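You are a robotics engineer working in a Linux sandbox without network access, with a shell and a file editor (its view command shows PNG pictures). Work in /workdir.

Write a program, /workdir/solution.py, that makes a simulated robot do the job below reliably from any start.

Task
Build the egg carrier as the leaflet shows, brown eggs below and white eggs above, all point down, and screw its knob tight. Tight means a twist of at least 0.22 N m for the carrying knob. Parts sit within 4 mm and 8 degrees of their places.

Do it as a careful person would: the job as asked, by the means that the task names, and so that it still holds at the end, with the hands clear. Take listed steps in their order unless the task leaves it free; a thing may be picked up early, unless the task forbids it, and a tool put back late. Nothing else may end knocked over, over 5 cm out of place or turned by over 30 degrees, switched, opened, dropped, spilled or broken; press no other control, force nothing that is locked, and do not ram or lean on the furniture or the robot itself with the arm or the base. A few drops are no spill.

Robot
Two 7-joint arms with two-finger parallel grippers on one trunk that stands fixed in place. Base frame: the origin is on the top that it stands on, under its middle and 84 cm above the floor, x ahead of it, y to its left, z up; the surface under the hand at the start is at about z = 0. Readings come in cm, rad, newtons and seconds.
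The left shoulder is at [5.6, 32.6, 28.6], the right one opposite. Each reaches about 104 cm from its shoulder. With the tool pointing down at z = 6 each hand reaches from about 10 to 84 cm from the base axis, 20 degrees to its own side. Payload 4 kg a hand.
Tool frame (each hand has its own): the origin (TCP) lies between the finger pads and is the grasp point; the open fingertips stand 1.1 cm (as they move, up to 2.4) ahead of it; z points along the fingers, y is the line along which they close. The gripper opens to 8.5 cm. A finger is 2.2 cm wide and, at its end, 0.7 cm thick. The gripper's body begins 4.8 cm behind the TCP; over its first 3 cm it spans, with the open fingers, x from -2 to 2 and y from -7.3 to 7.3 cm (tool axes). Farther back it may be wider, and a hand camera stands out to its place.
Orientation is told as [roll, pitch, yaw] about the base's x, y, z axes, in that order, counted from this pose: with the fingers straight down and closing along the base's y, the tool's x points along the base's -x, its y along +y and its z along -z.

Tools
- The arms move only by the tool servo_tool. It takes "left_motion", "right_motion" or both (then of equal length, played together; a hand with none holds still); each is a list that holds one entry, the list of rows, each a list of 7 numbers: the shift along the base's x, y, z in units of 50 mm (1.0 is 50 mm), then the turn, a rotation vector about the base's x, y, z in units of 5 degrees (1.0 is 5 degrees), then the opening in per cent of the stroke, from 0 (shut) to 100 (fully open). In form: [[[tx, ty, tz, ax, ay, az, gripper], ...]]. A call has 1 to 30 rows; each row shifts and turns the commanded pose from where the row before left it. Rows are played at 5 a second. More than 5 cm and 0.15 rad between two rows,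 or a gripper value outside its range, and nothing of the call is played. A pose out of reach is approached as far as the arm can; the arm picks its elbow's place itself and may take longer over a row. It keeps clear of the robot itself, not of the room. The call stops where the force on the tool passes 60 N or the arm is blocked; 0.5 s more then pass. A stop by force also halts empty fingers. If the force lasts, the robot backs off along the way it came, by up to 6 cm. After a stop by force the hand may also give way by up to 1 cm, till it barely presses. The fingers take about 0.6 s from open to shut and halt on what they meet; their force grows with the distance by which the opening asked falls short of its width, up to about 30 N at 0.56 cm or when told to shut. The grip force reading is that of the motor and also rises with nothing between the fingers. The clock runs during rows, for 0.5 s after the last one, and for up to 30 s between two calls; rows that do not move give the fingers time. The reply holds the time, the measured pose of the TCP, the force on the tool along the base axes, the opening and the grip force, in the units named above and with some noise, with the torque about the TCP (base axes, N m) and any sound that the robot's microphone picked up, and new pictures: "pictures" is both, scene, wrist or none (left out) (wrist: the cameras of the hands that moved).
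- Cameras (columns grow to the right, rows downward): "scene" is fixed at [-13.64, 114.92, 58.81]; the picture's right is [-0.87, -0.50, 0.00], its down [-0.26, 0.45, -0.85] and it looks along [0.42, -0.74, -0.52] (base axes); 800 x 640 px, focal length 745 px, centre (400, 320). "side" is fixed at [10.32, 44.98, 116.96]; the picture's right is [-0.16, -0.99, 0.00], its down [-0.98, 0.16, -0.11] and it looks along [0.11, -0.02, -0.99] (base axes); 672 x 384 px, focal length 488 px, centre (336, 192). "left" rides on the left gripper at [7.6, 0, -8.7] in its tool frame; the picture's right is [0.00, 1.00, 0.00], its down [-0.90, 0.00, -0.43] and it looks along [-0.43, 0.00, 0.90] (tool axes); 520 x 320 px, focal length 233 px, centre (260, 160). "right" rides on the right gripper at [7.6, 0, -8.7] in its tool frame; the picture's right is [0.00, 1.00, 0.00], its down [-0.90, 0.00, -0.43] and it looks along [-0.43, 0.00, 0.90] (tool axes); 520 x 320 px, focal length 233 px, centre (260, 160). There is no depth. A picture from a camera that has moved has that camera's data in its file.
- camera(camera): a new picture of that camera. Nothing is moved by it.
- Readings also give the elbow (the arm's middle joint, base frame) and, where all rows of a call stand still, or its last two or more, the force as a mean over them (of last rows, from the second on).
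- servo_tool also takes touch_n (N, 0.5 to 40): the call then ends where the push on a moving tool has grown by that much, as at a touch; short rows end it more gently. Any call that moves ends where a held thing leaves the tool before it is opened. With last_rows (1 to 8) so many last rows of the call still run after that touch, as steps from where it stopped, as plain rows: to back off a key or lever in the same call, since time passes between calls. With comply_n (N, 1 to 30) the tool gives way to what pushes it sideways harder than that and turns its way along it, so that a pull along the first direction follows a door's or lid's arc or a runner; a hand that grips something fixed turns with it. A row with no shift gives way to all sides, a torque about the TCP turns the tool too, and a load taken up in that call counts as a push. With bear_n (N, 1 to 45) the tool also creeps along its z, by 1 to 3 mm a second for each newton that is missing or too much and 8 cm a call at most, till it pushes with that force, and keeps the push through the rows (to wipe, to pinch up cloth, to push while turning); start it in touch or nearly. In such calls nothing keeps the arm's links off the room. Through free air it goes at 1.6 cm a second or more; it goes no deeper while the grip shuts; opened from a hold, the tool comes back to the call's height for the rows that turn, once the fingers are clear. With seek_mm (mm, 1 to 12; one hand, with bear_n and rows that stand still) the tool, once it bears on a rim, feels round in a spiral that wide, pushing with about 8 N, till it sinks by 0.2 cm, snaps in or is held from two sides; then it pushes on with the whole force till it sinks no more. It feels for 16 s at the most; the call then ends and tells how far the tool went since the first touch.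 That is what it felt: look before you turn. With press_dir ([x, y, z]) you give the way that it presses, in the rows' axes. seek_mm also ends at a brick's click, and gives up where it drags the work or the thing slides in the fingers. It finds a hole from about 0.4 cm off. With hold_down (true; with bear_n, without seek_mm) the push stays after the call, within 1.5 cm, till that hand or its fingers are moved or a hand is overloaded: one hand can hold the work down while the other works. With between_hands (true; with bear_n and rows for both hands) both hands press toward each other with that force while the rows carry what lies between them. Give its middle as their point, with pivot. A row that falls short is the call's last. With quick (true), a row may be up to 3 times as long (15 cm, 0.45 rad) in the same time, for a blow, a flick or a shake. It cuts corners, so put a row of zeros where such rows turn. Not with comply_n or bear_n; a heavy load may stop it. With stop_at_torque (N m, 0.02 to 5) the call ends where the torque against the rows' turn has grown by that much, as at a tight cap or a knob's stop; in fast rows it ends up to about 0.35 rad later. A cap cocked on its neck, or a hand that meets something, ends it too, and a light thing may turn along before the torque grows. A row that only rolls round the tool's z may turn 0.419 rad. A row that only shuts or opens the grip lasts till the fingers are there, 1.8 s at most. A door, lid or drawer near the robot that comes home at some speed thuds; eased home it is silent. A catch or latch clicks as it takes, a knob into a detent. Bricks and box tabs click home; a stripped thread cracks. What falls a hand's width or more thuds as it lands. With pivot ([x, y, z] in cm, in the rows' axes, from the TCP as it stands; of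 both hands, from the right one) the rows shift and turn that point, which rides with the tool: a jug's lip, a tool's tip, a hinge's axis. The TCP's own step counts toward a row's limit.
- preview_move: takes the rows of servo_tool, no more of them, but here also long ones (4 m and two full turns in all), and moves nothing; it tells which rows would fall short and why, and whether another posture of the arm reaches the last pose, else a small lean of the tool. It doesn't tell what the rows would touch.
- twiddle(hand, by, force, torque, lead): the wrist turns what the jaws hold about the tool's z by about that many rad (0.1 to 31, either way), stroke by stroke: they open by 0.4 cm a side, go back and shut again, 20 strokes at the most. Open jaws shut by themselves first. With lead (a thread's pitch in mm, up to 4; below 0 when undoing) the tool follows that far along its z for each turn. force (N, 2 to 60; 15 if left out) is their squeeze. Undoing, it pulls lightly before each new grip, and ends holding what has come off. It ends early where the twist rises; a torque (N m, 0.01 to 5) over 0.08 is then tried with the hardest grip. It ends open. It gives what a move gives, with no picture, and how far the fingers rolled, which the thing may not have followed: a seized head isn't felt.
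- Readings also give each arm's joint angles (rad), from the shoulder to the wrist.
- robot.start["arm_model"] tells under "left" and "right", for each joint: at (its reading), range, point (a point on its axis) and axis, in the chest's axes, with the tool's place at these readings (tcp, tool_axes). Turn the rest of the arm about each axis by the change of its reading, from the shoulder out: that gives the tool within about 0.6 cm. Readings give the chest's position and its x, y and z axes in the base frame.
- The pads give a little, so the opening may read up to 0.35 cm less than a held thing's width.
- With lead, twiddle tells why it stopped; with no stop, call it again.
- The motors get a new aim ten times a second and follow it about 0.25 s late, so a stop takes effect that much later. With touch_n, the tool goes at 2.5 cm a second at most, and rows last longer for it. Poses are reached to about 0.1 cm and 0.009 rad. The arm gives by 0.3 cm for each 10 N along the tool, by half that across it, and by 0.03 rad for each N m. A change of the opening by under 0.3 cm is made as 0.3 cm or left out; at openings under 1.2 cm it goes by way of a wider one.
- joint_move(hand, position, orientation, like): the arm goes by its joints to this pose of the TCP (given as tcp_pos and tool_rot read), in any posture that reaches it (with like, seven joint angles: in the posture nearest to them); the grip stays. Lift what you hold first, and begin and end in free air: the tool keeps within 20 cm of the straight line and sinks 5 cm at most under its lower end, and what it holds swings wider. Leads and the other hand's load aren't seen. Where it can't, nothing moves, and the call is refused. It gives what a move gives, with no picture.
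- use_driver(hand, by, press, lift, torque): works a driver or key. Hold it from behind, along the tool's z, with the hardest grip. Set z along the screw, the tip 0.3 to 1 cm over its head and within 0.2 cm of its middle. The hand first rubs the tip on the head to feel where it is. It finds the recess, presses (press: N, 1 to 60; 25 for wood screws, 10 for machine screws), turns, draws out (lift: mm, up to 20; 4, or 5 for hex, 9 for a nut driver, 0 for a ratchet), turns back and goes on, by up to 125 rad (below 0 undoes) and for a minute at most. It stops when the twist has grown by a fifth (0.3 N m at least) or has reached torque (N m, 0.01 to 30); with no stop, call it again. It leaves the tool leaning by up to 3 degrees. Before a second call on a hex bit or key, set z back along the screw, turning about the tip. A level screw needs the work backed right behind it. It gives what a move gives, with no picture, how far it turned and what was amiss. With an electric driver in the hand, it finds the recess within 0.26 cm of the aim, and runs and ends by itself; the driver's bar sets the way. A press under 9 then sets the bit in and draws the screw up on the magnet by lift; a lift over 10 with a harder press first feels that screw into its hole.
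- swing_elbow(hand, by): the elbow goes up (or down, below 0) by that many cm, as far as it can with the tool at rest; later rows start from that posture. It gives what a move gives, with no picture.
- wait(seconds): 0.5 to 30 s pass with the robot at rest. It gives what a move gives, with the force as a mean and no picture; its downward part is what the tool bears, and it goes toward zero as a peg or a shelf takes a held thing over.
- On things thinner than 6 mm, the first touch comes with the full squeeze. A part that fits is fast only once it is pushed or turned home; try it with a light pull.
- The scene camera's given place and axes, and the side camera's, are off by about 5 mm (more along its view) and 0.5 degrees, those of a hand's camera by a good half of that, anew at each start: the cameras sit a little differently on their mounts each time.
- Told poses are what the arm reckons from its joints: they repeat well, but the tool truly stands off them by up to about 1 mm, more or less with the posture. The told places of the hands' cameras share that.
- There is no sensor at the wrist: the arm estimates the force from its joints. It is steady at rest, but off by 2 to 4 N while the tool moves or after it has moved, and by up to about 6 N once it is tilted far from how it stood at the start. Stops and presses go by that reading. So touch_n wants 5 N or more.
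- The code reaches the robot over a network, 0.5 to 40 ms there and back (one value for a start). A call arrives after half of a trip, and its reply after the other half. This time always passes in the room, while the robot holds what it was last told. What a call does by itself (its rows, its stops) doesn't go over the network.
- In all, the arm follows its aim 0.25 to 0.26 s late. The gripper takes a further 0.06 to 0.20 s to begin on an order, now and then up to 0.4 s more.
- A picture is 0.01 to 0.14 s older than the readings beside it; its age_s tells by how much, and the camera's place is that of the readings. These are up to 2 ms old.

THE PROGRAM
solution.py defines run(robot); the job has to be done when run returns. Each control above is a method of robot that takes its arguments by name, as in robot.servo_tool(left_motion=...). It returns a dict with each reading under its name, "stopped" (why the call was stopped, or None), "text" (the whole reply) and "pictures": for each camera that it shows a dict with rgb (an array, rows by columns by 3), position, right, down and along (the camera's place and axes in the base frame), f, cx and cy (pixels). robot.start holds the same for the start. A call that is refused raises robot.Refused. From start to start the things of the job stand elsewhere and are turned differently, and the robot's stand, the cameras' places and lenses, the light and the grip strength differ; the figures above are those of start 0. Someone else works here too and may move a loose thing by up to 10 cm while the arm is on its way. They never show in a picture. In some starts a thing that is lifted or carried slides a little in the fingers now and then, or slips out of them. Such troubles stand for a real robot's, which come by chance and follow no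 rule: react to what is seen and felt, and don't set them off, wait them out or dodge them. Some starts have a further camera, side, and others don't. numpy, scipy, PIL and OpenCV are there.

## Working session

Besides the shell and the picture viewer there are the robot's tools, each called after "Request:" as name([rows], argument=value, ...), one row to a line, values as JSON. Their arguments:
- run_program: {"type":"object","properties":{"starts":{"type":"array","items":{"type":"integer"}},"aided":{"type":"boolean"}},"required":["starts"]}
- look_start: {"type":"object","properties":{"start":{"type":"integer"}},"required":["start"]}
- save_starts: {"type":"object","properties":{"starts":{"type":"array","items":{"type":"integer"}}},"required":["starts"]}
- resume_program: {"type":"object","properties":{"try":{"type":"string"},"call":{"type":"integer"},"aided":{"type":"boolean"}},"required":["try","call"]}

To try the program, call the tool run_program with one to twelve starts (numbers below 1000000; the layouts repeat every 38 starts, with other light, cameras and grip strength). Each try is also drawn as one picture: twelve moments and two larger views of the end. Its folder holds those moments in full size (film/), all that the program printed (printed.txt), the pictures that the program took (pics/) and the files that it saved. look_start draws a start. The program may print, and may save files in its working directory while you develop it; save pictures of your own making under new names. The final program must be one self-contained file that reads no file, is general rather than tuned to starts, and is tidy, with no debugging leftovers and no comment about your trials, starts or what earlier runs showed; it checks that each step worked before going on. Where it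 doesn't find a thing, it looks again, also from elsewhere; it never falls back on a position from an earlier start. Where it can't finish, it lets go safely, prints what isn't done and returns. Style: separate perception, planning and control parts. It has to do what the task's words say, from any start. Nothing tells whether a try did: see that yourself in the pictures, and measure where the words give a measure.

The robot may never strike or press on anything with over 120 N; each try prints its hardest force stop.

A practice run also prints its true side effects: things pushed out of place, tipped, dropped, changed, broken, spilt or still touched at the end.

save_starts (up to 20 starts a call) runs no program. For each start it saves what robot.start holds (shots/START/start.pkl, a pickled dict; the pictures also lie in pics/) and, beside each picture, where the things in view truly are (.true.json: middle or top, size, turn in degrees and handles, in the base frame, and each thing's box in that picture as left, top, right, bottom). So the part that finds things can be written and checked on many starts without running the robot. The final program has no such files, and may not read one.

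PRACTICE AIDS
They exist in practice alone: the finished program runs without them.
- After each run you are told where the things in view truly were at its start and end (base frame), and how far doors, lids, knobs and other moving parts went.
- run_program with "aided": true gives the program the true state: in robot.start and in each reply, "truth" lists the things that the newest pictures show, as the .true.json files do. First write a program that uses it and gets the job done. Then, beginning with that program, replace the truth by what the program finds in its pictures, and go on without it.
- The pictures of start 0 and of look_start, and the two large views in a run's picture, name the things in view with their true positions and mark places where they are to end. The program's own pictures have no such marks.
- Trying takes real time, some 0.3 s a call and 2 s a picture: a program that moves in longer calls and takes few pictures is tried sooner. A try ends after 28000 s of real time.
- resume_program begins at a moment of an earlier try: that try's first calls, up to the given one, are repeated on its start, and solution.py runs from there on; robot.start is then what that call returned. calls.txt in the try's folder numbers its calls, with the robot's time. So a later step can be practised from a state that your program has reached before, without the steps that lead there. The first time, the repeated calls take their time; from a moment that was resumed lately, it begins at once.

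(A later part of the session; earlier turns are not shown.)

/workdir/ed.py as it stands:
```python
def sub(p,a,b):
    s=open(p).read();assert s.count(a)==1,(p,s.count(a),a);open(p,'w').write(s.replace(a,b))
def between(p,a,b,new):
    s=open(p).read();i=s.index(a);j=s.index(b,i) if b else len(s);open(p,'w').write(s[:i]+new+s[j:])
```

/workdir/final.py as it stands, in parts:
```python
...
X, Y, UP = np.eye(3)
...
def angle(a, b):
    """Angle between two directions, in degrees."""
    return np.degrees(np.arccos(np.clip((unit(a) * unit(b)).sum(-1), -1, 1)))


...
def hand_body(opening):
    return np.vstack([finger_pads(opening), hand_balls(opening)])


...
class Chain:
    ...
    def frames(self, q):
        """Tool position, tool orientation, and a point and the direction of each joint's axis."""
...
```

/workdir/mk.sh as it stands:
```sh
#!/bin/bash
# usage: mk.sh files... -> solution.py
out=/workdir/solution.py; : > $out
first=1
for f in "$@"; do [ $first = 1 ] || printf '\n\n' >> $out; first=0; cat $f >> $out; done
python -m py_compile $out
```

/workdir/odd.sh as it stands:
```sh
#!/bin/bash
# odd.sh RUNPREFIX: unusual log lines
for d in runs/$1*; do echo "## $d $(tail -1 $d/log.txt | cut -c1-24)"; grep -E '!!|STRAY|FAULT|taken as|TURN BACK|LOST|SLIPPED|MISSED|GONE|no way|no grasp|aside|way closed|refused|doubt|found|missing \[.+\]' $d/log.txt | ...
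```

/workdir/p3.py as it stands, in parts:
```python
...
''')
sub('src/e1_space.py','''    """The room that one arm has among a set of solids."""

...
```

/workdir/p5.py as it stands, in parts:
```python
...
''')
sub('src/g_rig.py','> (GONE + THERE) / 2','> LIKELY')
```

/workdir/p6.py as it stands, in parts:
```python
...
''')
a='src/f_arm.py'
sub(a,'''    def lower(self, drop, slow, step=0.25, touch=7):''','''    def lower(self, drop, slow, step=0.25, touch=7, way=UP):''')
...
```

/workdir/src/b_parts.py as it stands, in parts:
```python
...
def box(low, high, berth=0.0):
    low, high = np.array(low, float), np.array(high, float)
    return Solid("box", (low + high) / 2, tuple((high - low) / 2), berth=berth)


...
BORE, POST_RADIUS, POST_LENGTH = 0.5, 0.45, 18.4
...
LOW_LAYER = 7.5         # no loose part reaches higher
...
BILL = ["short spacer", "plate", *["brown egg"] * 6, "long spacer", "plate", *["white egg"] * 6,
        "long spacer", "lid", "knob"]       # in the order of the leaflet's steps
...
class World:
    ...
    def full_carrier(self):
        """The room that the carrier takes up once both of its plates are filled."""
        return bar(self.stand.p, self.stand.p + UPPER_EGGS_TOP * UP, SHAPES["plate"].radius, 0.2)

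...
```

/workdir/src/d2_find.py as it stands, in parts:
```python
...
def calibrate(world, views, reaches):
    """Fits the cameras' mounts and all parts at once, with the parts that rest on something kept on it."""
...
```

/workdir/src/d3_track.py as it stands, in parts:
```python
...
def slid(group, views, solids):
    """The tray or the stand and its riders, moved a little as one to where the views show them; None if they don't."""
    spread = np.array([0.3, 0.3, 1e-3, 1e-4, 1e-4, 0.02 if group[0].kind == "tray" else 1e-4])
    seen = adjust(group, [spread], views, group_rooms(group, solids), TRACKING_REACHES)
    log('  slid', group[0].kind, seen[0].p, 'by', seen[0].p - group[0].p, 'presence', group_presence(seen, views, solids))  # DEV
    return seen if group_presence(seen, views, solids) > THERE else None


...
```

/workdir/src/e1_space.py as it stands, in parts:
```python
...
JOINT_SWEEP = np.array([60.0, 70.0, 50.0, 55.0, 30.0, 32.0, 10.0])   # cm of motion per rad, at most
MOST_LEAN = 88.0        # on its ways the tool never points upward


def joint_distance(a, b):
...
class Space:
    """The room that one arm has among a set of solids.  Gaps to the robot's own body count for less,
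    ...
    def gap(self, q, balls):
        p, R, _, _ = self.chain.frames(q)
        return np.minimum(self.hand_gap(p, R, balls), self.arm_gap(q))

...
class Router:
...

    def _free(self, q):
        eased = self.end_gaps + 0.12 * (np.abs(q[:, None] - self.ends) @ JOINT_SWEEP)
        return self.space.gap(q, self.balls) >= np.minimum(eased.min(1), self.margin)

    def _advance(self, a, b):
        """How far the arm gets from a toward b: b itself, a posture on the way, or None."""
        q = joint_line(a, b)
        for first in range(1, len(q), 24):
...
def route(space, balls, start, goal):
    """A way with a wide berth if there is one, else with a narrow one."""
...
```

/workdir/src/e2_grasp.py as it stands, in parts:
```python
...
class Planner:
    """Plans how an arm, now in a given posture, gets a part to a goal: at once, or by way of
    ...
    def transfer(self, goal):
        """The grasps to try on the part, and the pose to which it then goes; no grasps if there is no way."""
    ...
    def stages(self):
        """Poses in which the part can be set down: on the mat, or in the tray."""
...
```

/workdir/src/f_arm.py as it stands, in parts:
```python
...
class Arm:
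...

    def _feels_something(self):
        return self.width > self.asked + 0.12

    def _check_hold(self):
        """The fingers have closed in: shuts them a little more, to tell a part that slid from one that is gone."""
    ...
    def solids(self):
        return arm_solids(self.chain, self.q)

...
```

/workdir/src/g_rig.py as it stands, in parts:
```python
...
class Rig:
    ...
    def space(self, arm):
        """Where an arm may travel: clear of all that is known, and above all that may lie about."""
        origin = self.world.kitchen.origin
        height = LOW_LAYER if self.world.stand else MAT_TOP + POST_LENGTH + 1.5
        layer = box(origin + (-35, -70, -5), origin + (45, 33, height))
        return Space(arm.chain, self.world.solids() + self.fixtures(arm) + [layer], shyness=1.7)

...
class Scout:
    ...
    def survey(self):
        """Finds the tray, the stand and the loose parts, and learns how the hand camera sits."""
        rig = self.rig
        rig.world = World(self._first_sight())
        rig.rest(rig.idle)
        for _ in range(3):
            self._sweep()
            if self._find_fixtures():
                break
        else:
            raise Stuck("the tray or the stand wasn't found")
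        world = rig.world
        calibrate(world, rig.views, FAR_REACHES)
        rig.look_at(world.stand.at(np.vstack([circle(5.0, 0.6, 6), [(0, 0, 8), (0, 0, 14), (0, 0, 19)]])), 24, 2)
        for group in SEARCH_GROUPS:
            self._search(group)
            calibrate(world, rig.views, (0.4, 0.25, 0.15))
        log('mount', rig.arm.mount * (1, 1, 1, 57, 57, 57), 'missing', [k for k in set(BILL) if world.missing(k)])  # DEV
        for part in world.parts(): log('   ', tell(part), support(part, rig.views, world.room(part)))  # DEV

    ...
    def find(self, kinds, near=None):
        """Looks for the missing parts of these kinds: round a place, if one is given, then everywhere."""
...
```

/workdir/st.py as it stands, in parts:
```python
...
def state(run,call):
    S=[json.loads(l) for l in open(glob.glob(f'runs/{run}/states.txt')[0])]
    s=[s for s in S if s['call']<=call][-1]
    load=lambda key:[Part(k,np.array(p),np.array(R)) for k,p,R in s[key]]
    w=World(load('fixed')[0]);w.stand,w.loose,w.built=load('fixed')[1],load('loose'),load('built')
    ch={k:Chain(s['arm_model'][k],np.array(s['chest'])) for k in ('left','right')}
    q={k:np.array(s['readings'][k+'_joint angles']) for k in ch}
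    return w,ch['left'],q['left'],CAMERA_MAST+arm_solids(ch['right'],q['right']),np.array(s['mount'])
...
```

```bash
cd /workdir && python - <<'E'
from ed import *
sub('src/f_arm.py','''    def _feels_something(self):
        return self.width > self.asked + 0.12
''','''    def _feels_something(self):
        """Whether something keeps the fingers apart, other than the post down which a part may have slid."""
        return self.width > max(self.asked + 0.12, 2 * POST_RADIUS + 0.4)
''')
sub('src/g_rig.py','''            calibrate(world, rig.views, (0.4, 0.25, 0.15))
''','''            calibrate(world, rig.views, (0.4, 0.25, 0.15))
        self.find(BILL)
''')
sub('src/e1_space.py','''    def _free(self, q):
        eased = self.end_gaps + 0.12 * (np.abs(q[:, None] - self.ends) @ JOINT_SWEEP)
        return self.space.gap(q, self.balls) >= np.minimum(eased.min(1), self.margin)
''','''    def _free(self, q):
        """Which postures have room and the elbow up; near an end, no more is asked than that end has."""
        away = np.abs(q[:, None] - self.ends) @ JOINT_SWEEP
        sag = np.maximum((np.abs(self.ends[:, 1]) + 0.02 - 0.002 * away).max(1), MOST_SAG)
        margin = np.minimum((self.end_gaps + 0.12 * away).min(1), self.margin)
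        return (np.abs(q[:, 1]) < sag) & (self.space.gap(q, self.balls) >= margin)
''')
sub('src/e1_space.py','''MOST_LEAN = 88.0        # on its ways the tool never points upward
''','''MOST_LEAN = 88.0        # on its ways the tool never points upward
MOST_SAG = 1.5          # rad, of the upper arm: a lower elbow would be lifted by the robot itself
''')
E
./mk.sh src/*.py; cat > t62.py <<'E'
from st import *
import time
run='026_start295';w,ch,q,fx,m=state(run,80)
mv={x['call']:x for x in map(json.loads,open(f'runs/{run}/moves.txt'))}
o=w.kitchen.origin;sp=Space(ch,w.solids()+fx+[box(o+(-35,-70,-5),o+(45,33,LOW_LAYER))],shyness=1.7)
a=np.array(mv[99]['a']);egg=[p for p in w.loose if p.p[0]<15][0];egg.p=np.array([12.61,28.82,2.11])
pl=Planner(w,ch,a,fx,egg);gs,t=pl.transfer(min(Planner(w,ch,a,fx+[w.full_carrier()],egg).stages(),key=lambda s:s.lean))
print(a)
for g in gs:
    t0=time.time();way=route(sp,hand_body(2.8),a,g.q);print('goal',g.q,angle(g.R[:,2],-UP).round(),round(time.time()-t0,1))
    for x in way or ():
        p,R,pt,_=ch.frames(x);print('    ',x,'tcp',p[0].round(),'el',pt[0,3].round(),angle(R[0,:,2],-UP).round())
E
python t62.py
```

```text
[ 0.3   0.49 -0.82  2.26  0.34  1.1   2.8 ]
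goal [-0.48  1.6  -1.66  2.26  0.66  1.66  1.52] 50.0 3.5
     [-0.89  0.91 -1.93  2.27  0.56  1.24  1.94] tcp [22. 23. 20.] el [26. 60. 55.] 18.0
     [-0.78  1.41 -1.84  2.3   0.56  1.13  1.71] tcp [16. 17. 19.] el [34. 63. 36.] 50.0
     [-0.52  1.52 -1.7   2.22  0.64  1.53  1.59] tcp [15. 24. 13.] el [42. 55. 31.] 47.0
     [-0.48  1.6  -1.66  2.26  0.66  1.66  1.52] tcp [13. 29. 12.] el [43. 54. 28.] 50.0
goal [-0.3   1.61 -1.66  2.23  0.64  1.71  1.23] 52.0 5.5
     [ 0.71  0.73 -1.54  2.4   0.38  0.66  2.22] tcp [-11.  17.  16.] el [28. 16. 60.] 29.0
     [ 0.85  1.34 -1.97  2.43  1.06  1.36  1.49] tcp [-5. 13. 12.] el [34.  3. 39.] 16.0
     [ 0.48  1.42 -1.75  2.38  0.78  1.29  1.33] tcp [ 0. 20. 11.] el [43. 15. 36.] 35.0
     [-0.22  1.52 -1.68  2.22  0.64  1.63  1.26] tcp [13. 25. 13.] el [47. 43. 31.] 47.0
     [-0.3   1.61 -1.66  2.23  0.64  1.71  1.23] tcp [13. 28. 12.] el [46. 46. 28.] 52.0
goal [-0.48  1.52 -1.75  2.34  0.67  1.6  -1.68] 43.0 1.8
     [-0.25  0.38 -0.99  2.31  0.21  1.18  1.98] tcp [15. 28. 17.] el [20. 38. 68.] 32.0
     [-0.85  1.14 -1.61  2.27  0.42  1.15  1.21] tcp [17. 21. 17.] el [30. 62. 47.] 44.0
     [-0.78  1.4  -1.67  2.28  0.25  1.13  0.63] tcp [12. 17. 23.] el [34. 63. 36.] 66.0
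     [-0.43  1.44 -1.72  2.21  0.64  1.56 -1.08] tcp [16. 24. 14.] el [43. 51. 35.] 42.0
     [-0.48  1.52 -1.75  2.34  0.67  1.6  -1.68] tcp [13. 29. 12.] el [43. 54. 31.] 43.0
goal [-0.25  1.54 -1.73  2.3   0.66  1.67  1.16] 45.0 5.2
     [ 0.89  1.08 -1.76  2.36  0.35  1.01  2.02] tcp [-11.  27.  20.] el [30.  5. 49.] 44.0
     [ 0.75  1.39 -1.74  2.35 -0.11  0.96  1.77] tcp [-13.  30.  34.] el [37.  6. 37.] 83.0
     [ 0.2   1.42 -1.65  2.27  0.39  1.37  1.52] tcp [ 2. 23. 19.] el [47. 26. 36.] 58.0
     [-0.09  1.44 -1.61  2.26  0.61  1.55  1.35] tcp [11. 25. 13.] el [47. 38. 35.] 48.0
     [-0.25  1.53 -1.7   2.3   0.68  1.65  1.19] tcp [13. 28. 12.] el [46. 45. 31.] 44.0
     [-0.25  1.54 -1.73  2.3   0.66  1.67  1.16] tcp [13. 28. 12.] el [46. 45. 30.] 45.0
```

```bash
cd /workdir && for s in 266 302 269 270 274 278 280 285; do ./odd.sh 026_start$s 170 14 | grep -v "taken as"; grep -h -E "knob on|rose to|built knob" runs/026_start$s/log.txt | cut -c1-140 | head -3;  python eggs.py 026_start$s | tail -1; done
```

```text
## runs/026_start266 [771 p139 t1519 c186]   
[454 p82 t809 c127]   SLIPPED [46.13 51.49 12.76] 3.59
[454 p82 t809 c127]   LOST [46.13 51.49 12.76]
[474 p85 t840 c129] found 13.0 ['white egg [49.95 45.66  2.59] lean 108.5 (err [ 0.15  0.06 -0.21] true 114)'] missing []
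[744 p133 t1296 c183]   built knob [27.04 51.62 22.33] lean 1.4 off [-0.02 -0.01  0.08] presence 0.56 1
[749 p134 t1301 c183]   built knob [27.07 51.63 22.35] lean 1.4 off [ 0.   -0.    0.24] presence 0.68 1
[759 p136 t1314 c184]   knob on [-0.01 -0.02  2.27] [-0.74  0.02 -0.01  2.06 -0.    1.06 -0.57]
end tilts [2 6 3 1]
## runs/026_start302 [643 p116 t1278 c155]   
[612 p110 t1046 c153]   built knob [27.12 41.63 22.41] lean 0.4 off [ 0.08  0.04 -0.04] presence 0.55 1
[617 p111 t1052 c153]   built knob [27.06 41.63 22.04] lean 0.2 off [ 0.02  0.04 -0.18] presence 0.58 1
[626 p113 t1063 c153]   knob on [-0.05 -0.09  2.28] [-0.36 -0.12  0.03  2.18  0.    1.08  0.92]
end tilts [4 4 1 1 2]
## runs/026_start269 [663 p120 t1325 c129]   
[76 p12 t161 c44]   MISSED 3.31
[76 p12 t161 c44]   LOST [39.14 57.48  2.41]
[91 p15 t184 c46] found 13.0 ['short spacer [33.62 53.85  2.41] lean 0.0 (err [ 0.02 -0.05  0.01] true 0)'] missing []
[630 p114 t1078 c127]   built knob [27.09 71.47 22.35] lean 0.3 off [ 0.02  0.   -0.  ] presence 0.57 1
[635 p115 t1084 c127]   built knob [27.07 71.5  22.05] lean 0.5 off [-0.    0.04 -0.1 ] presence 0.72 1
[646 p117 t1100 c127]   knob on [-0.05  0.02  2.31] [-1.07  0.37  0.    1.61  0.    1.17  2.12]
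end tilts [2 7 3]
## runs/026_start270 [580 p109 t1139 c109]   
[551 p103 t920 c107]   built knob [27.05 51.46 22.35] lean 0.2 off [ 0.02 -0.01 -0.01] presence 0.62 1
[556 p104 t925 c107]   built knob [27.03 51.51 22.04] lean 0.5 off [-0.    0.03 -0.11] presence 0.72 1
[566 p106 t939 c107]   knob on [0.   0.05 2.32] [-0.75  0.01 -0.02  2.06 -0.    1.06 -2.68]
end tilts [2 3 5 0 0 1 0 1]
## runs/026_start274 [584 p109 t1145 c124]   
[555 p103 t926 c122]   built knob [27.   51.61 22.18] lean 0.3 off [-0.05  0.02 -0.05] presence 0.56 1
[560 p104 t931 c122]   built knob [27.02 51.61 22.  ] lean 0.3 off [-0.02  0.03 -0.07] presence 0.64 1
[570 p106 t944 c122]   knob on [-0.   -0.    2.27] [-0.76  0.01 -0.03  2.07  0.    1.06 -2.68]
end tilts [4 5 2 0 1]
## runs/026_start278 [715 p126 t1391 c147]   
[64 p12 t132 c42]   MISSED 3.28
[64 p12 t132 c42]   LOST [37.2  21.58  2.4 ]
[86 p15 t171 c45] found 13.0 ['short spacer [37.76 26.81  2.39] lean 0.0 (err [-0.04  0.01 -0.01] true 0)'] missing []
[109 p18 t214 c49]   no grasp at target 0
[109 p18 t214 c49]   no grasp at target 0
[109 p18 t214 c49]   aside None
[118 p18 t232 c49]   LOST [30.49 -1.44 13.93]
[136 p21 t264 c51] found 13.0 ['short spacer [30.72 -1.23  2.38] lean 0.0 (err [ 0.02 -0.03 -0.02] true 0)'] missing []
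[687 p120 t1165 c145]   built knob [27.03 41.6  22.42] lean 0.2 off [ 0.03  0.05 -0.  ] presence 0.56 1
[692 p121 t1170 c145]   built knob [27.06 41.61 22.03] lean 0.3 off [ 0.06  0.05 -0.15] presence 0.62 1
[701 p123 t1181 c145]   knob on [-0.02 -0.03  2.23] [-0.35 -0.12  0.03  2.19  0.01  1.07  0.91]
end tilts [3 6 2 1]
## runs/026_start280 [598 p109 t1177 c118]   
[568 p103 t951 c115]   built knob [26.93 31.42 22.6 ] lean 0.2 off [0.   0.01 0.03] presence 0.52 1
[573 p104 t956 c115]   built knob [26.94 31.44 22.12] lean 0.5 off [ 0.02  0.03 -0.03] presence 0.56 1
[584 p106 t970 c116]   knob on [0.04 0.   2.3 ] [ 0.09 -0.16  0.01  2.22  0.    1.08  1.5 ]
end tilts [4 6 1 1]
## runs/026_start285 [716 p122 t1412 c150]   
[70 p11 t149 c43]   GONE brown egg [24.08 19.87  4.21] lean 0.0 0.04
[70 p11 t149 c43]   LOST [18.43 14.84  2.38]
[88 p14 t179 c45] found 13.0 ['brown egg [30.45 13.32  3.37] lean 77.4 (err [ 0.05 -0.18 -0.13] true 77)'] missing []
[682 p116 t1176 c147]   built knob [27.09 31.44 22.25] lean 0.3 off [ 0.02  0.02 -0.02] presence 0.53 1
[687 p117 t1181 c147]   built knob [27.08 31.45 22.03] lean 0.1 off [ 0.01  0.04 -0.04] presence 0.69 1
[699 p119 t1197 c148]   knob on [-0.02 -0.02  2.25] [ 0.09 -0.16  0.01  2.22  0.01  1.08  1.75]
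end tilts [4 5 2 1]Traceback (most recent call last):
  File "/workdir/eggs.py", line 30, in <module>
    k=(P[:,1]==t)&(P[:,3]==w)
       ~^^^^^
IndexError: too many indices for array: array is 1-dimensional, but 2 were indexed
Traceback (most recent call last):
  File "/workdir/eggs.py", line 30, in <module>
    k=(P[:,1]==t)&(P[:,3]==w)
       ~^^^^^
IndexError: too many indices for array: array is 1-dimensional, but 2 were indexed
Traceback (most recent call last):
  File "/workdir/eggs.py", line 30, in <module>
    k=(P[:,1]==t)&(P[:,3]==w)
       ~^^^^^
IndexError: too many indices for array: array is 1-dimensional, but 2 were indexed
Traceback (most recent call last):
  File "/workdir/eggs.py", line 30, in <module>
    k=(P[:,1]==t)&(P[:,3]==w)
       ~^^^^^
IndexError: too many indices for array: array is 1-dimensional, but 2 were indexed
Traceback (most recent call last):
  File "/workdir/eggs.py", line 30, in <module>
    k=(P[:,1]==t)&(P[:,3]==w)
       ~^^^^^
IndexError: too many indices for array: array is 1-dimensional, but 2 were indexed
Traceback (most recent call last):
  File "/workdir/eggs.py", line 30, in <module>
    k=(P[:,1]==t)&(P[:,3]==w)
       ~^^^^^
IndexError: too many indices for array: array is 1-dimensional, but 2 were indexed
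Traceback (most recent call last):
  File "/workdir/eggs.py", line 30, in <module>
    k=(P[:,1]==t)&(P[:,3]==w)
       ~^^^^^
IndexError: too many indices for array: array is 1-dimensional, but 2 were indexed
Traceback (most recent call last):
  File "/workdir/eggs.py", line 30, in <module>
    k=(P[:,1]==t)&(P[:,3]==w)
       ~^^^^^
IndexError: too many indices for array: array is 1-dimensional, but 2 were indexed
```

```bash
cd /workdir && sed -n '/== PLACE short/,$p' runs/026_start278/log.txt | sed -n 10,24p | cut -c1-220; cat t46.py; for s in 266 269 278 280; do echo "# $s"; python t46.py 026_start$s 5 | cut -c1-400; done
```

```text
[86 p15 t171 c45] == PLACE short spacer [27.   41.56  3.64]
[86 p15 t171 c48]   options [4.32]
[86 p15 t171 c48]   take short spacer [37.76 26.81  2.39] lean 0.0 (err [-0.04  0.01 -0.01] true 0) 4 to goal
[94 p16 t189 c48]   locate short spacer [37.77 26.66  2.4 ] lean 0.0 (err [-0.03 -0.14 -0.  ] true 0) moved [ 0.01 -0.16  0.  ] presence 0.83
[97 p17 t194 c48]   locate short spacer [37.83 26.85  2.39] lean 0.0 (err [ 0.03  0.05 -0.01] true 0) moved [ 0.07  0.08 -0.  ] presence 0.67
[98 p17 t195 c48]   gripped 1.95 tool lean 44.98 q [0.84 0.83 0.02 2.08 0.83 0.92 0.26]
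[109 p18 t214 c49]   in hand short spacer [26.82 42.41 23.47] lean 19.9 (err [-0.08  0.81 -0.03] true 0) slid [ 0.64  0.02 -0.58] [ 2.43 19.61 -6.2 ] presence 0.75 misfit 0.31 0.46
[109 p18 t214 c49]   taken as seen
[109 p18 t214 c49]   stand 0.77
[109 p18 t214 c49]   no grasp at target 0
[109 p18 t214 c49]   no grasp at target 0
[109 p18 t214 c49]   aside None
[115 p18 t228 c49]     arm [30.48 -1.48  5.05] [-0.03 -0.02  1.  ] F [1.1, 1.1, -0.9] T [-0.07  0.2   0.21] w 1.95 | stopped in row 24 touch, as far along as the tool got 
[116 p18 t230 c49]     arm [30.57 -1.41  5.06] [0.06 0.05 1.01] F [1.3, -0.3, -1.5] T [0.03 0.14 0.16] w 1.95 | stopped in row 4 touch, as far along as the tool got 
[118 p18 t232 c49]   LOST [30.49 -1.44 13.93]
import json,glob,sys,re,numpy as np
for run in sorted(glob.glob('runs/'+sys.argv[1]+'*')):
    T={}
    for l in open(run+'/log.txt'):
        m=re.match(r'\[(\d+) p(\d+) t(\d+)',l)
        if m: T[int(m[2])]=int(m[3])
    ser={}
    for s in map(json.loads,open(run+'/snaps.txt')):
        for name,c,tilt,yaw in s['truth']:
            if 'egg' in name and 'tray' not in name and tilt is not None and (abs(c[2]-6.05)<.3 or abs(c[2]-12.45)<.3) and c[0]<34:
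                ser.setdefault((name,round(c[0]/3),round(c[1]/3),round(c[2]/3)),[]).append((T.get(s['n'],0),tilt))
    for k,v in ser.items():
        t=[x[1] for x in v]
        if len(v)>3 and max(t[1:])>=int(sys.argv[2]):
            out=[v[0]]+[b for a,b in zip(v,v[1:]) if a[1]!=b[1]]+[v[-1]]
            print(run[-3:],k,out)
# 266
# 269
# 278
# 280
```

```bash
cd /workdir && ls && wc -l src/*.py && cat mk.sh && cat lint.py
```

```text
__pycache__
base_x.py
col_t.py
dev.py
drift.npy
ed.py
eggs.py
eggs2.py
exp
final.py
jm.npy
kin_t.py
lint.py
log.txt
meas.py
meas1.py
meas2.py
mk.sh
mv.py
near.py
odd.sh
ov_t.py
p1.py
p2.py
p3.py
p4.py
p5.py
p6.py
p7.py
pics
room2.py
room3.py
room_t.py
rs.py
runs
shots
solution.py
src
src_bak1
src_bak2
src_bak3
src_bak4
src_bak5
src_bak6
src_bak7
st.py
start0
sv.py
t1.py
t10.py
t11.py
t12.py
t13.py
t14.py
t15.py
t16.py
t17.py
t18.py
t19.py
t2.py
t20.py
t21.py
t22.py
t23.py
t24.py
t25.py
t26.py
t27.py
t28.py
t29.py
t3.py
t30.pkl
t30.py
t31.npy
t31.py
t32.py
t33.py
t34.py
t35.py
t36.pkl
t36.py
t37.pkl
t37.py
t38.py
t39.py
t4.py
t40.py
t41.py
t42.py
t43.py
t44.py
t45.py
t46.py
t47.py
t48.py
t49.py
t5.py
t50.py
t51.py
t52.pkl
t52.py
t53.py
t54.py
t55.py
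t56.py
t57.py
t58.py
t59.py
t6.py
t60.pkl
t60.py
t61.py
t62.py
t7.py
t8.py
t9.py
tl.py
tools_truth.py
view
    69 src/a_head.py
    28 src/a_log.py
   349 src/b_parts.py
   178 src/c_robot.py
   309 src/d1_outline.py
   179 src/d2_find.py
   137 src/d3_track.py
   209 src/e1_space.py
   263 src/e2_grasp.py
   156 src/f_arm.py
   253 src/g_rig.py
   217 src/h_hand.py
   186 src/i_job.py
  2533 total
#!/bin/bash
# usage: mk.sh files... -> solution.py
out=/workdir/solution.py; : > $out
first=1
for f in "$@"; do [ $first = 1 ] || printf '\n\n' >> $out; first=0; cat $f >> $out; done
python -m py_compile $out
"""Builds final.py without the DEV lines, and lists names that are unused or undefined."""
import ast,glob,re,builtins,collections
parts=[]
for f in sorted(glob.glob('/workdir/src/*.py')):
    t=''.join(l.replace('#KEEP ','') for l in open(f) if not l.rstrip().endswith('# DEV'))
    if t.strip(): parts.append(t.rstrip()+'\n')
text='\n\n'.join(parts);open('/workdir/final.py','w').write(text);tree=ast.parse(text)
words=collections.Counter(re.findall(r'[A-Za-z_]\w*',text))
defs=set()
for n in ast.walk(tree):
    if isinstance(n,(ast.FunctionDef,ast.ClassDef)): defs.add(n.name)
    elif isinstance(n,ast.Name) and isinstance(n.ctx,ast.Store): defs.add(n.id)
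    elif isinstance(n,ast.arg): defs.add(n.arg)
    elif isinstance(n,ast.alias): defs.add(n.asname or n.name)
    elif isinstance(n,ast.ExceptHandler) and n.name: defs.add(n.name)
loads=collections.Counter([n.id for n in ast.walk(tree) if isinstance(n,ast.Name) and isinstance(n.ctx,ast.Load)]+[n.attr for n in ast.walk(tree) if isinstance(n,ast.Attribute) and isinstance(n.ctx,ast.Load)])
attrs={n.attr for n in ast.walk(tree) if isinstance(n,ast.Attribute) and isinstance(n.ctx,ast.Store)}
print('unused',sorted(d for d in defs|attrs if not loads[d] and not d.startswith('__') and d not in('_','run')))
print('undefined',sorted({n.id for n in ast.walk(tree) if isinstance(n,ast.Name) and isinstance(n.ctx,ast.Load)}-defs-set(dir(builtins))))
for fn in ast.walk(tree):
    if isinstance(fn,ast.FunctionDef):
        st={n.id for n in ast.walk(fn) if isinstance(n,ast.Name) and isinstance(n.ctx,ast.Store)}|{a.arg for a in fn.args.args}
        ld={n.id for n in ast.walk(fn) if isinstance(n,ast.Name) and isinstance(n.ctx,ast.Load)}
        if st-ld-{'_','self'}: print('  local unused',fn.name,st-ld-{'_','self'})
L=text.split('\n');print(len(L),'lines; over 120:',sum(len(l)>120 for l in L),'max',max(map(len,L)))
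```

```bash
cd /workdir && cat src/d3_track.py
```

```text
# =============================================================================
# Perception: keeping track of known parts
# =============================================================================

TRACKING_REACHES = (0.5, 0.3, 0.15, 0.1)
THERE, LIKELY, GONE = 0.42, 0.3, 0.2    # presences: a part is seen, may well be there, or is missing
TOLERANCE, TOLERANCE_DEGREES = 0.4, 8.0


def presence(part, views, room, blur=0.5):
    """From 0 to 1: how much of the outline that should be in sight is there.  One half if little should."""
    agreed, count = sum(tally(view, part.kind, view.trace(part, room), blur) for view in views).sum(-1)
    return (agreed + 2) / (count + 4)


def alike(part, other, shift=0.55, degrees=12):
    """Whether two poses differ by no more than a single picture may err."""
    return length(part.p - other.p) < shift and angle(part.axis, other.axis) < degrees


def blended(known, seen):
    """The known pose, moved a little toward one from a single picture, which errs more."""
    return known.shifted(0.3 * (seen.p - known.p))


def locate(part, view, room, world):
    """The part, with what a single picture adds to its known pose; None if it isn't there."""
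    start, spread = settled(part, world, 3) or (part, FREE_SPREAD)
    seen = fit(start, np.minimum(spread, (0.4, 0.4, 0.04, 0.03, 0.03, 0.15)), [view], room, TRACKING_REACHES)
    log('  locate', tell(seen), 'moved', seen.p - part.p, 'presence', presence(seen, [view], room))  # DEV
    if presence(seen, [view], room) <= THERE:
        return None
    return blended(part, seen) if alike(part, seen) else seen


def group_rooms(group, solids):
    """What may hide each part of a group: the solids, and the rest of the group."""
    return [Obstacles(solids + [s for other in group if other is not part for s in other.solids()]) for part in group]


def group_presence(group, views, solids):
    agreed, count = sum(tally(view, part.kind, view.trace(part, room))
                        for part, room in zip(group, group_rooms(group, solids)) for view in views).sum(-1)
    return (agreed + 2) / (count + 4)


def slid(group, views, solids):
    """The tray or the stand and its riders, moved a little as one to where the views show them; None if they don't."""
    spread = np.array([0.3, 0.3, 1e-3, 1e-4, 1e-4, 0.02 if group[0].kind == "tray" else 1e-4])
    seen = adjust(group, [spread], views, group_rooms(group, solids), TRACKING_REACHES)
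    log('  slid', group[0].kind, seen[0].p, 'by', seen[0].p - group[0].p, 'presence', group_presence(seen, views, solids))  # DEV
    return seen if group_presence(seen, views, solids) > THERE else None


def moved_away(group, views, solids):
    """As slid, for a group that may be a hand's width away.  Its uppermost wide part gives it away."""
    lead = [part for part in group if part.shape.radius > 5][-1]
    found = best_place(lead.kind, views, Obstacles(solids), patch(lead.p - lead.drop() * UP, 11, 0.7))
    return found and slid([part.shifted((found.p - lead.p) * (1, 1, 0)) for part in group], views, solids)


def squeezed(held, square):
    """A part, given in the tool frame, after the fingers have centred it and, if so, set it square."""
    if square:
        across = unit(held.axis * (1, 0, 1))
        held = Part(held.kind, held.p, held.R @ upright_to(across @ held.R))
    return held.shifted(-held.p[1] * Y)


def in_hand(held, p, R, view, room):
    """How the picture shows a held part to lie in the fingers of a tool at p, R; None if it doesn't.
    A small part shows its lean and its distance poorly, so only a clear change counts for it."""
    part, closing = held.moved(p, R), R @ Y
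    along = unit(part.axis - (part.axis @ closing) * closing + 1e-3 * R[:, 2])
    frame = np.stack([np.cross(closing, along), closing, along], 1)
    vague = not part.shape.hole_ring
    turning = np.array([0.3, 0.06, 0.3, 0.1 if part.is_egg else 0.02, 0.15, 0.3])
    sliding = turning * (1, 1, 1, 0.01, 0.01, 0.01) if vague else turning

    def fitted(start, spread, reaches=FAR_REACHES):
        return adjust([start], [spread], [view], [room], reaches, frame=frame)[0]

    def cost(pose):
        return misfit(pose, [view], room) + 0.002 * angle(pose.axis, part.axis)

    seen = kept = fitted(part, sliding, NEAR_REACHES)
    if cost(kept) > 0.35:
        pads = p + R @ (0, 0, 1.2)
        slides = [fitted(part.shifted(-by * UP), sliding) for by in (0.6, 1.2)]
        swings = [fitted(part.turned(turn(by * closing), pads), turning) for by in (0, -0.25, 0.25, -0.6, 0.6)]
        seen = min([kept] + slides + swings, key=cost)
    log('  in hand', tell(seen), 'slid', (seen.p - part.p) @ R, np.degrees(turn_between(part.R, seen.R) @ frame), 'presence', presence(seen, [view], room), 'misfit', cost(seen), cost(kept))  # DEV
    if presence(seen, [view], room) < LIKELY:
        return None
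    if vague and cost(kept) - cost(seen) < (0.32 if alike(part, seen, 0.65, 17 if part.is_spacer else 7) else 0.12):
        seen = blended(part, kept)
    else: log('  taken as seen')  # DEV
    return seen.seen_from(p, R)


def turn_on_post(parts, views, rooms):
    """By how many degrees the first part, with the others on it, has turned round the post."""
    spread = np.array([0.04, 0.04, 0.05, 0.04, 0.04, 0.25])
    fits = [adjust([part.turned(spin(start), parts[0].p) for part in parts], [spread], views, rooms, FAR_REACHES)
            for start in (0, -18, 18)]
    misfits = [np.mean([misfit(part, views, room) for part, room in zip(poses, rooms)]) for poses in fits]
    best = fits[np.argmin(misfits + np.array([0, 0.03, 0.03]))][0]
    log('  on post', tell(best), 'misfits', np.array(misfits))  # DEV
    return (best.hole_turn - parts[0].hole_turn + 30) % 60 - 30


def in_holes(tier, views, rooms):
    """The eggs of a full plate as the views show them, each swivelled in its hole; None where none sits."""
    seats = adjust(tier, [np.array([0.2, 0.2, 0.1, 0.04, 0.04, 0.25])], views, rooms, TRACKING_REACHES)
    eggs, swivel = [], np.array([0.008, 0.008, 0.2, 0.2, 0.2, 1e-3])
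    for seat, room in zip(seats[1:], rooms[1:]):
        goal = tier[1 + len(eggs)]  # DEV
        egg, = adjust([Part(seat.kind, seat.p)], [swivel], views, [room], NEAR_REACHES + (0.1,), pivot=EGG_SWIVEL)
        log('  in hole', tell(egg), 'off', egg.p - goal.p, 'presence', presence(egg, views, room), len(views))  # DEV
        eggs.append(egg if presence(egg, views, room) > THERE else None)
    return eggs


def as_built(goal, views, room):
    """The part as the views show it in or near its place in the carrier, or None if it isn't there."""
    spread = np.array([0.25, 0.25, 0.3, 0.2, 0.2, 0.2] if goal.is_egg else [0.05, 0.05, 0.3, 0.04, 0.04, 0.2])
    seen = fit(goal, spread, views, room, TRACKING_REACHES)
    log('  built', tell(seen), 'off', seen.p - goal.p, 'presence', presence(seen, views, room), len(views))  # DEV
    return seen if presence(seen, views, room) > THERE else None


def sits_well(seen, goal, share):
    """Whether a part, if it was seen at all, uses no more than this share of the tolerance of its place."""
    if seen is None:
        return False
    askew = max(seen.lean, abs(seen.hole_turn) if goal.shape.hole_ring else 0)
    return length(seen.p - goal.p) < share * TOLERANCE and askew < share * TOLERANCE_DEGREES
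```

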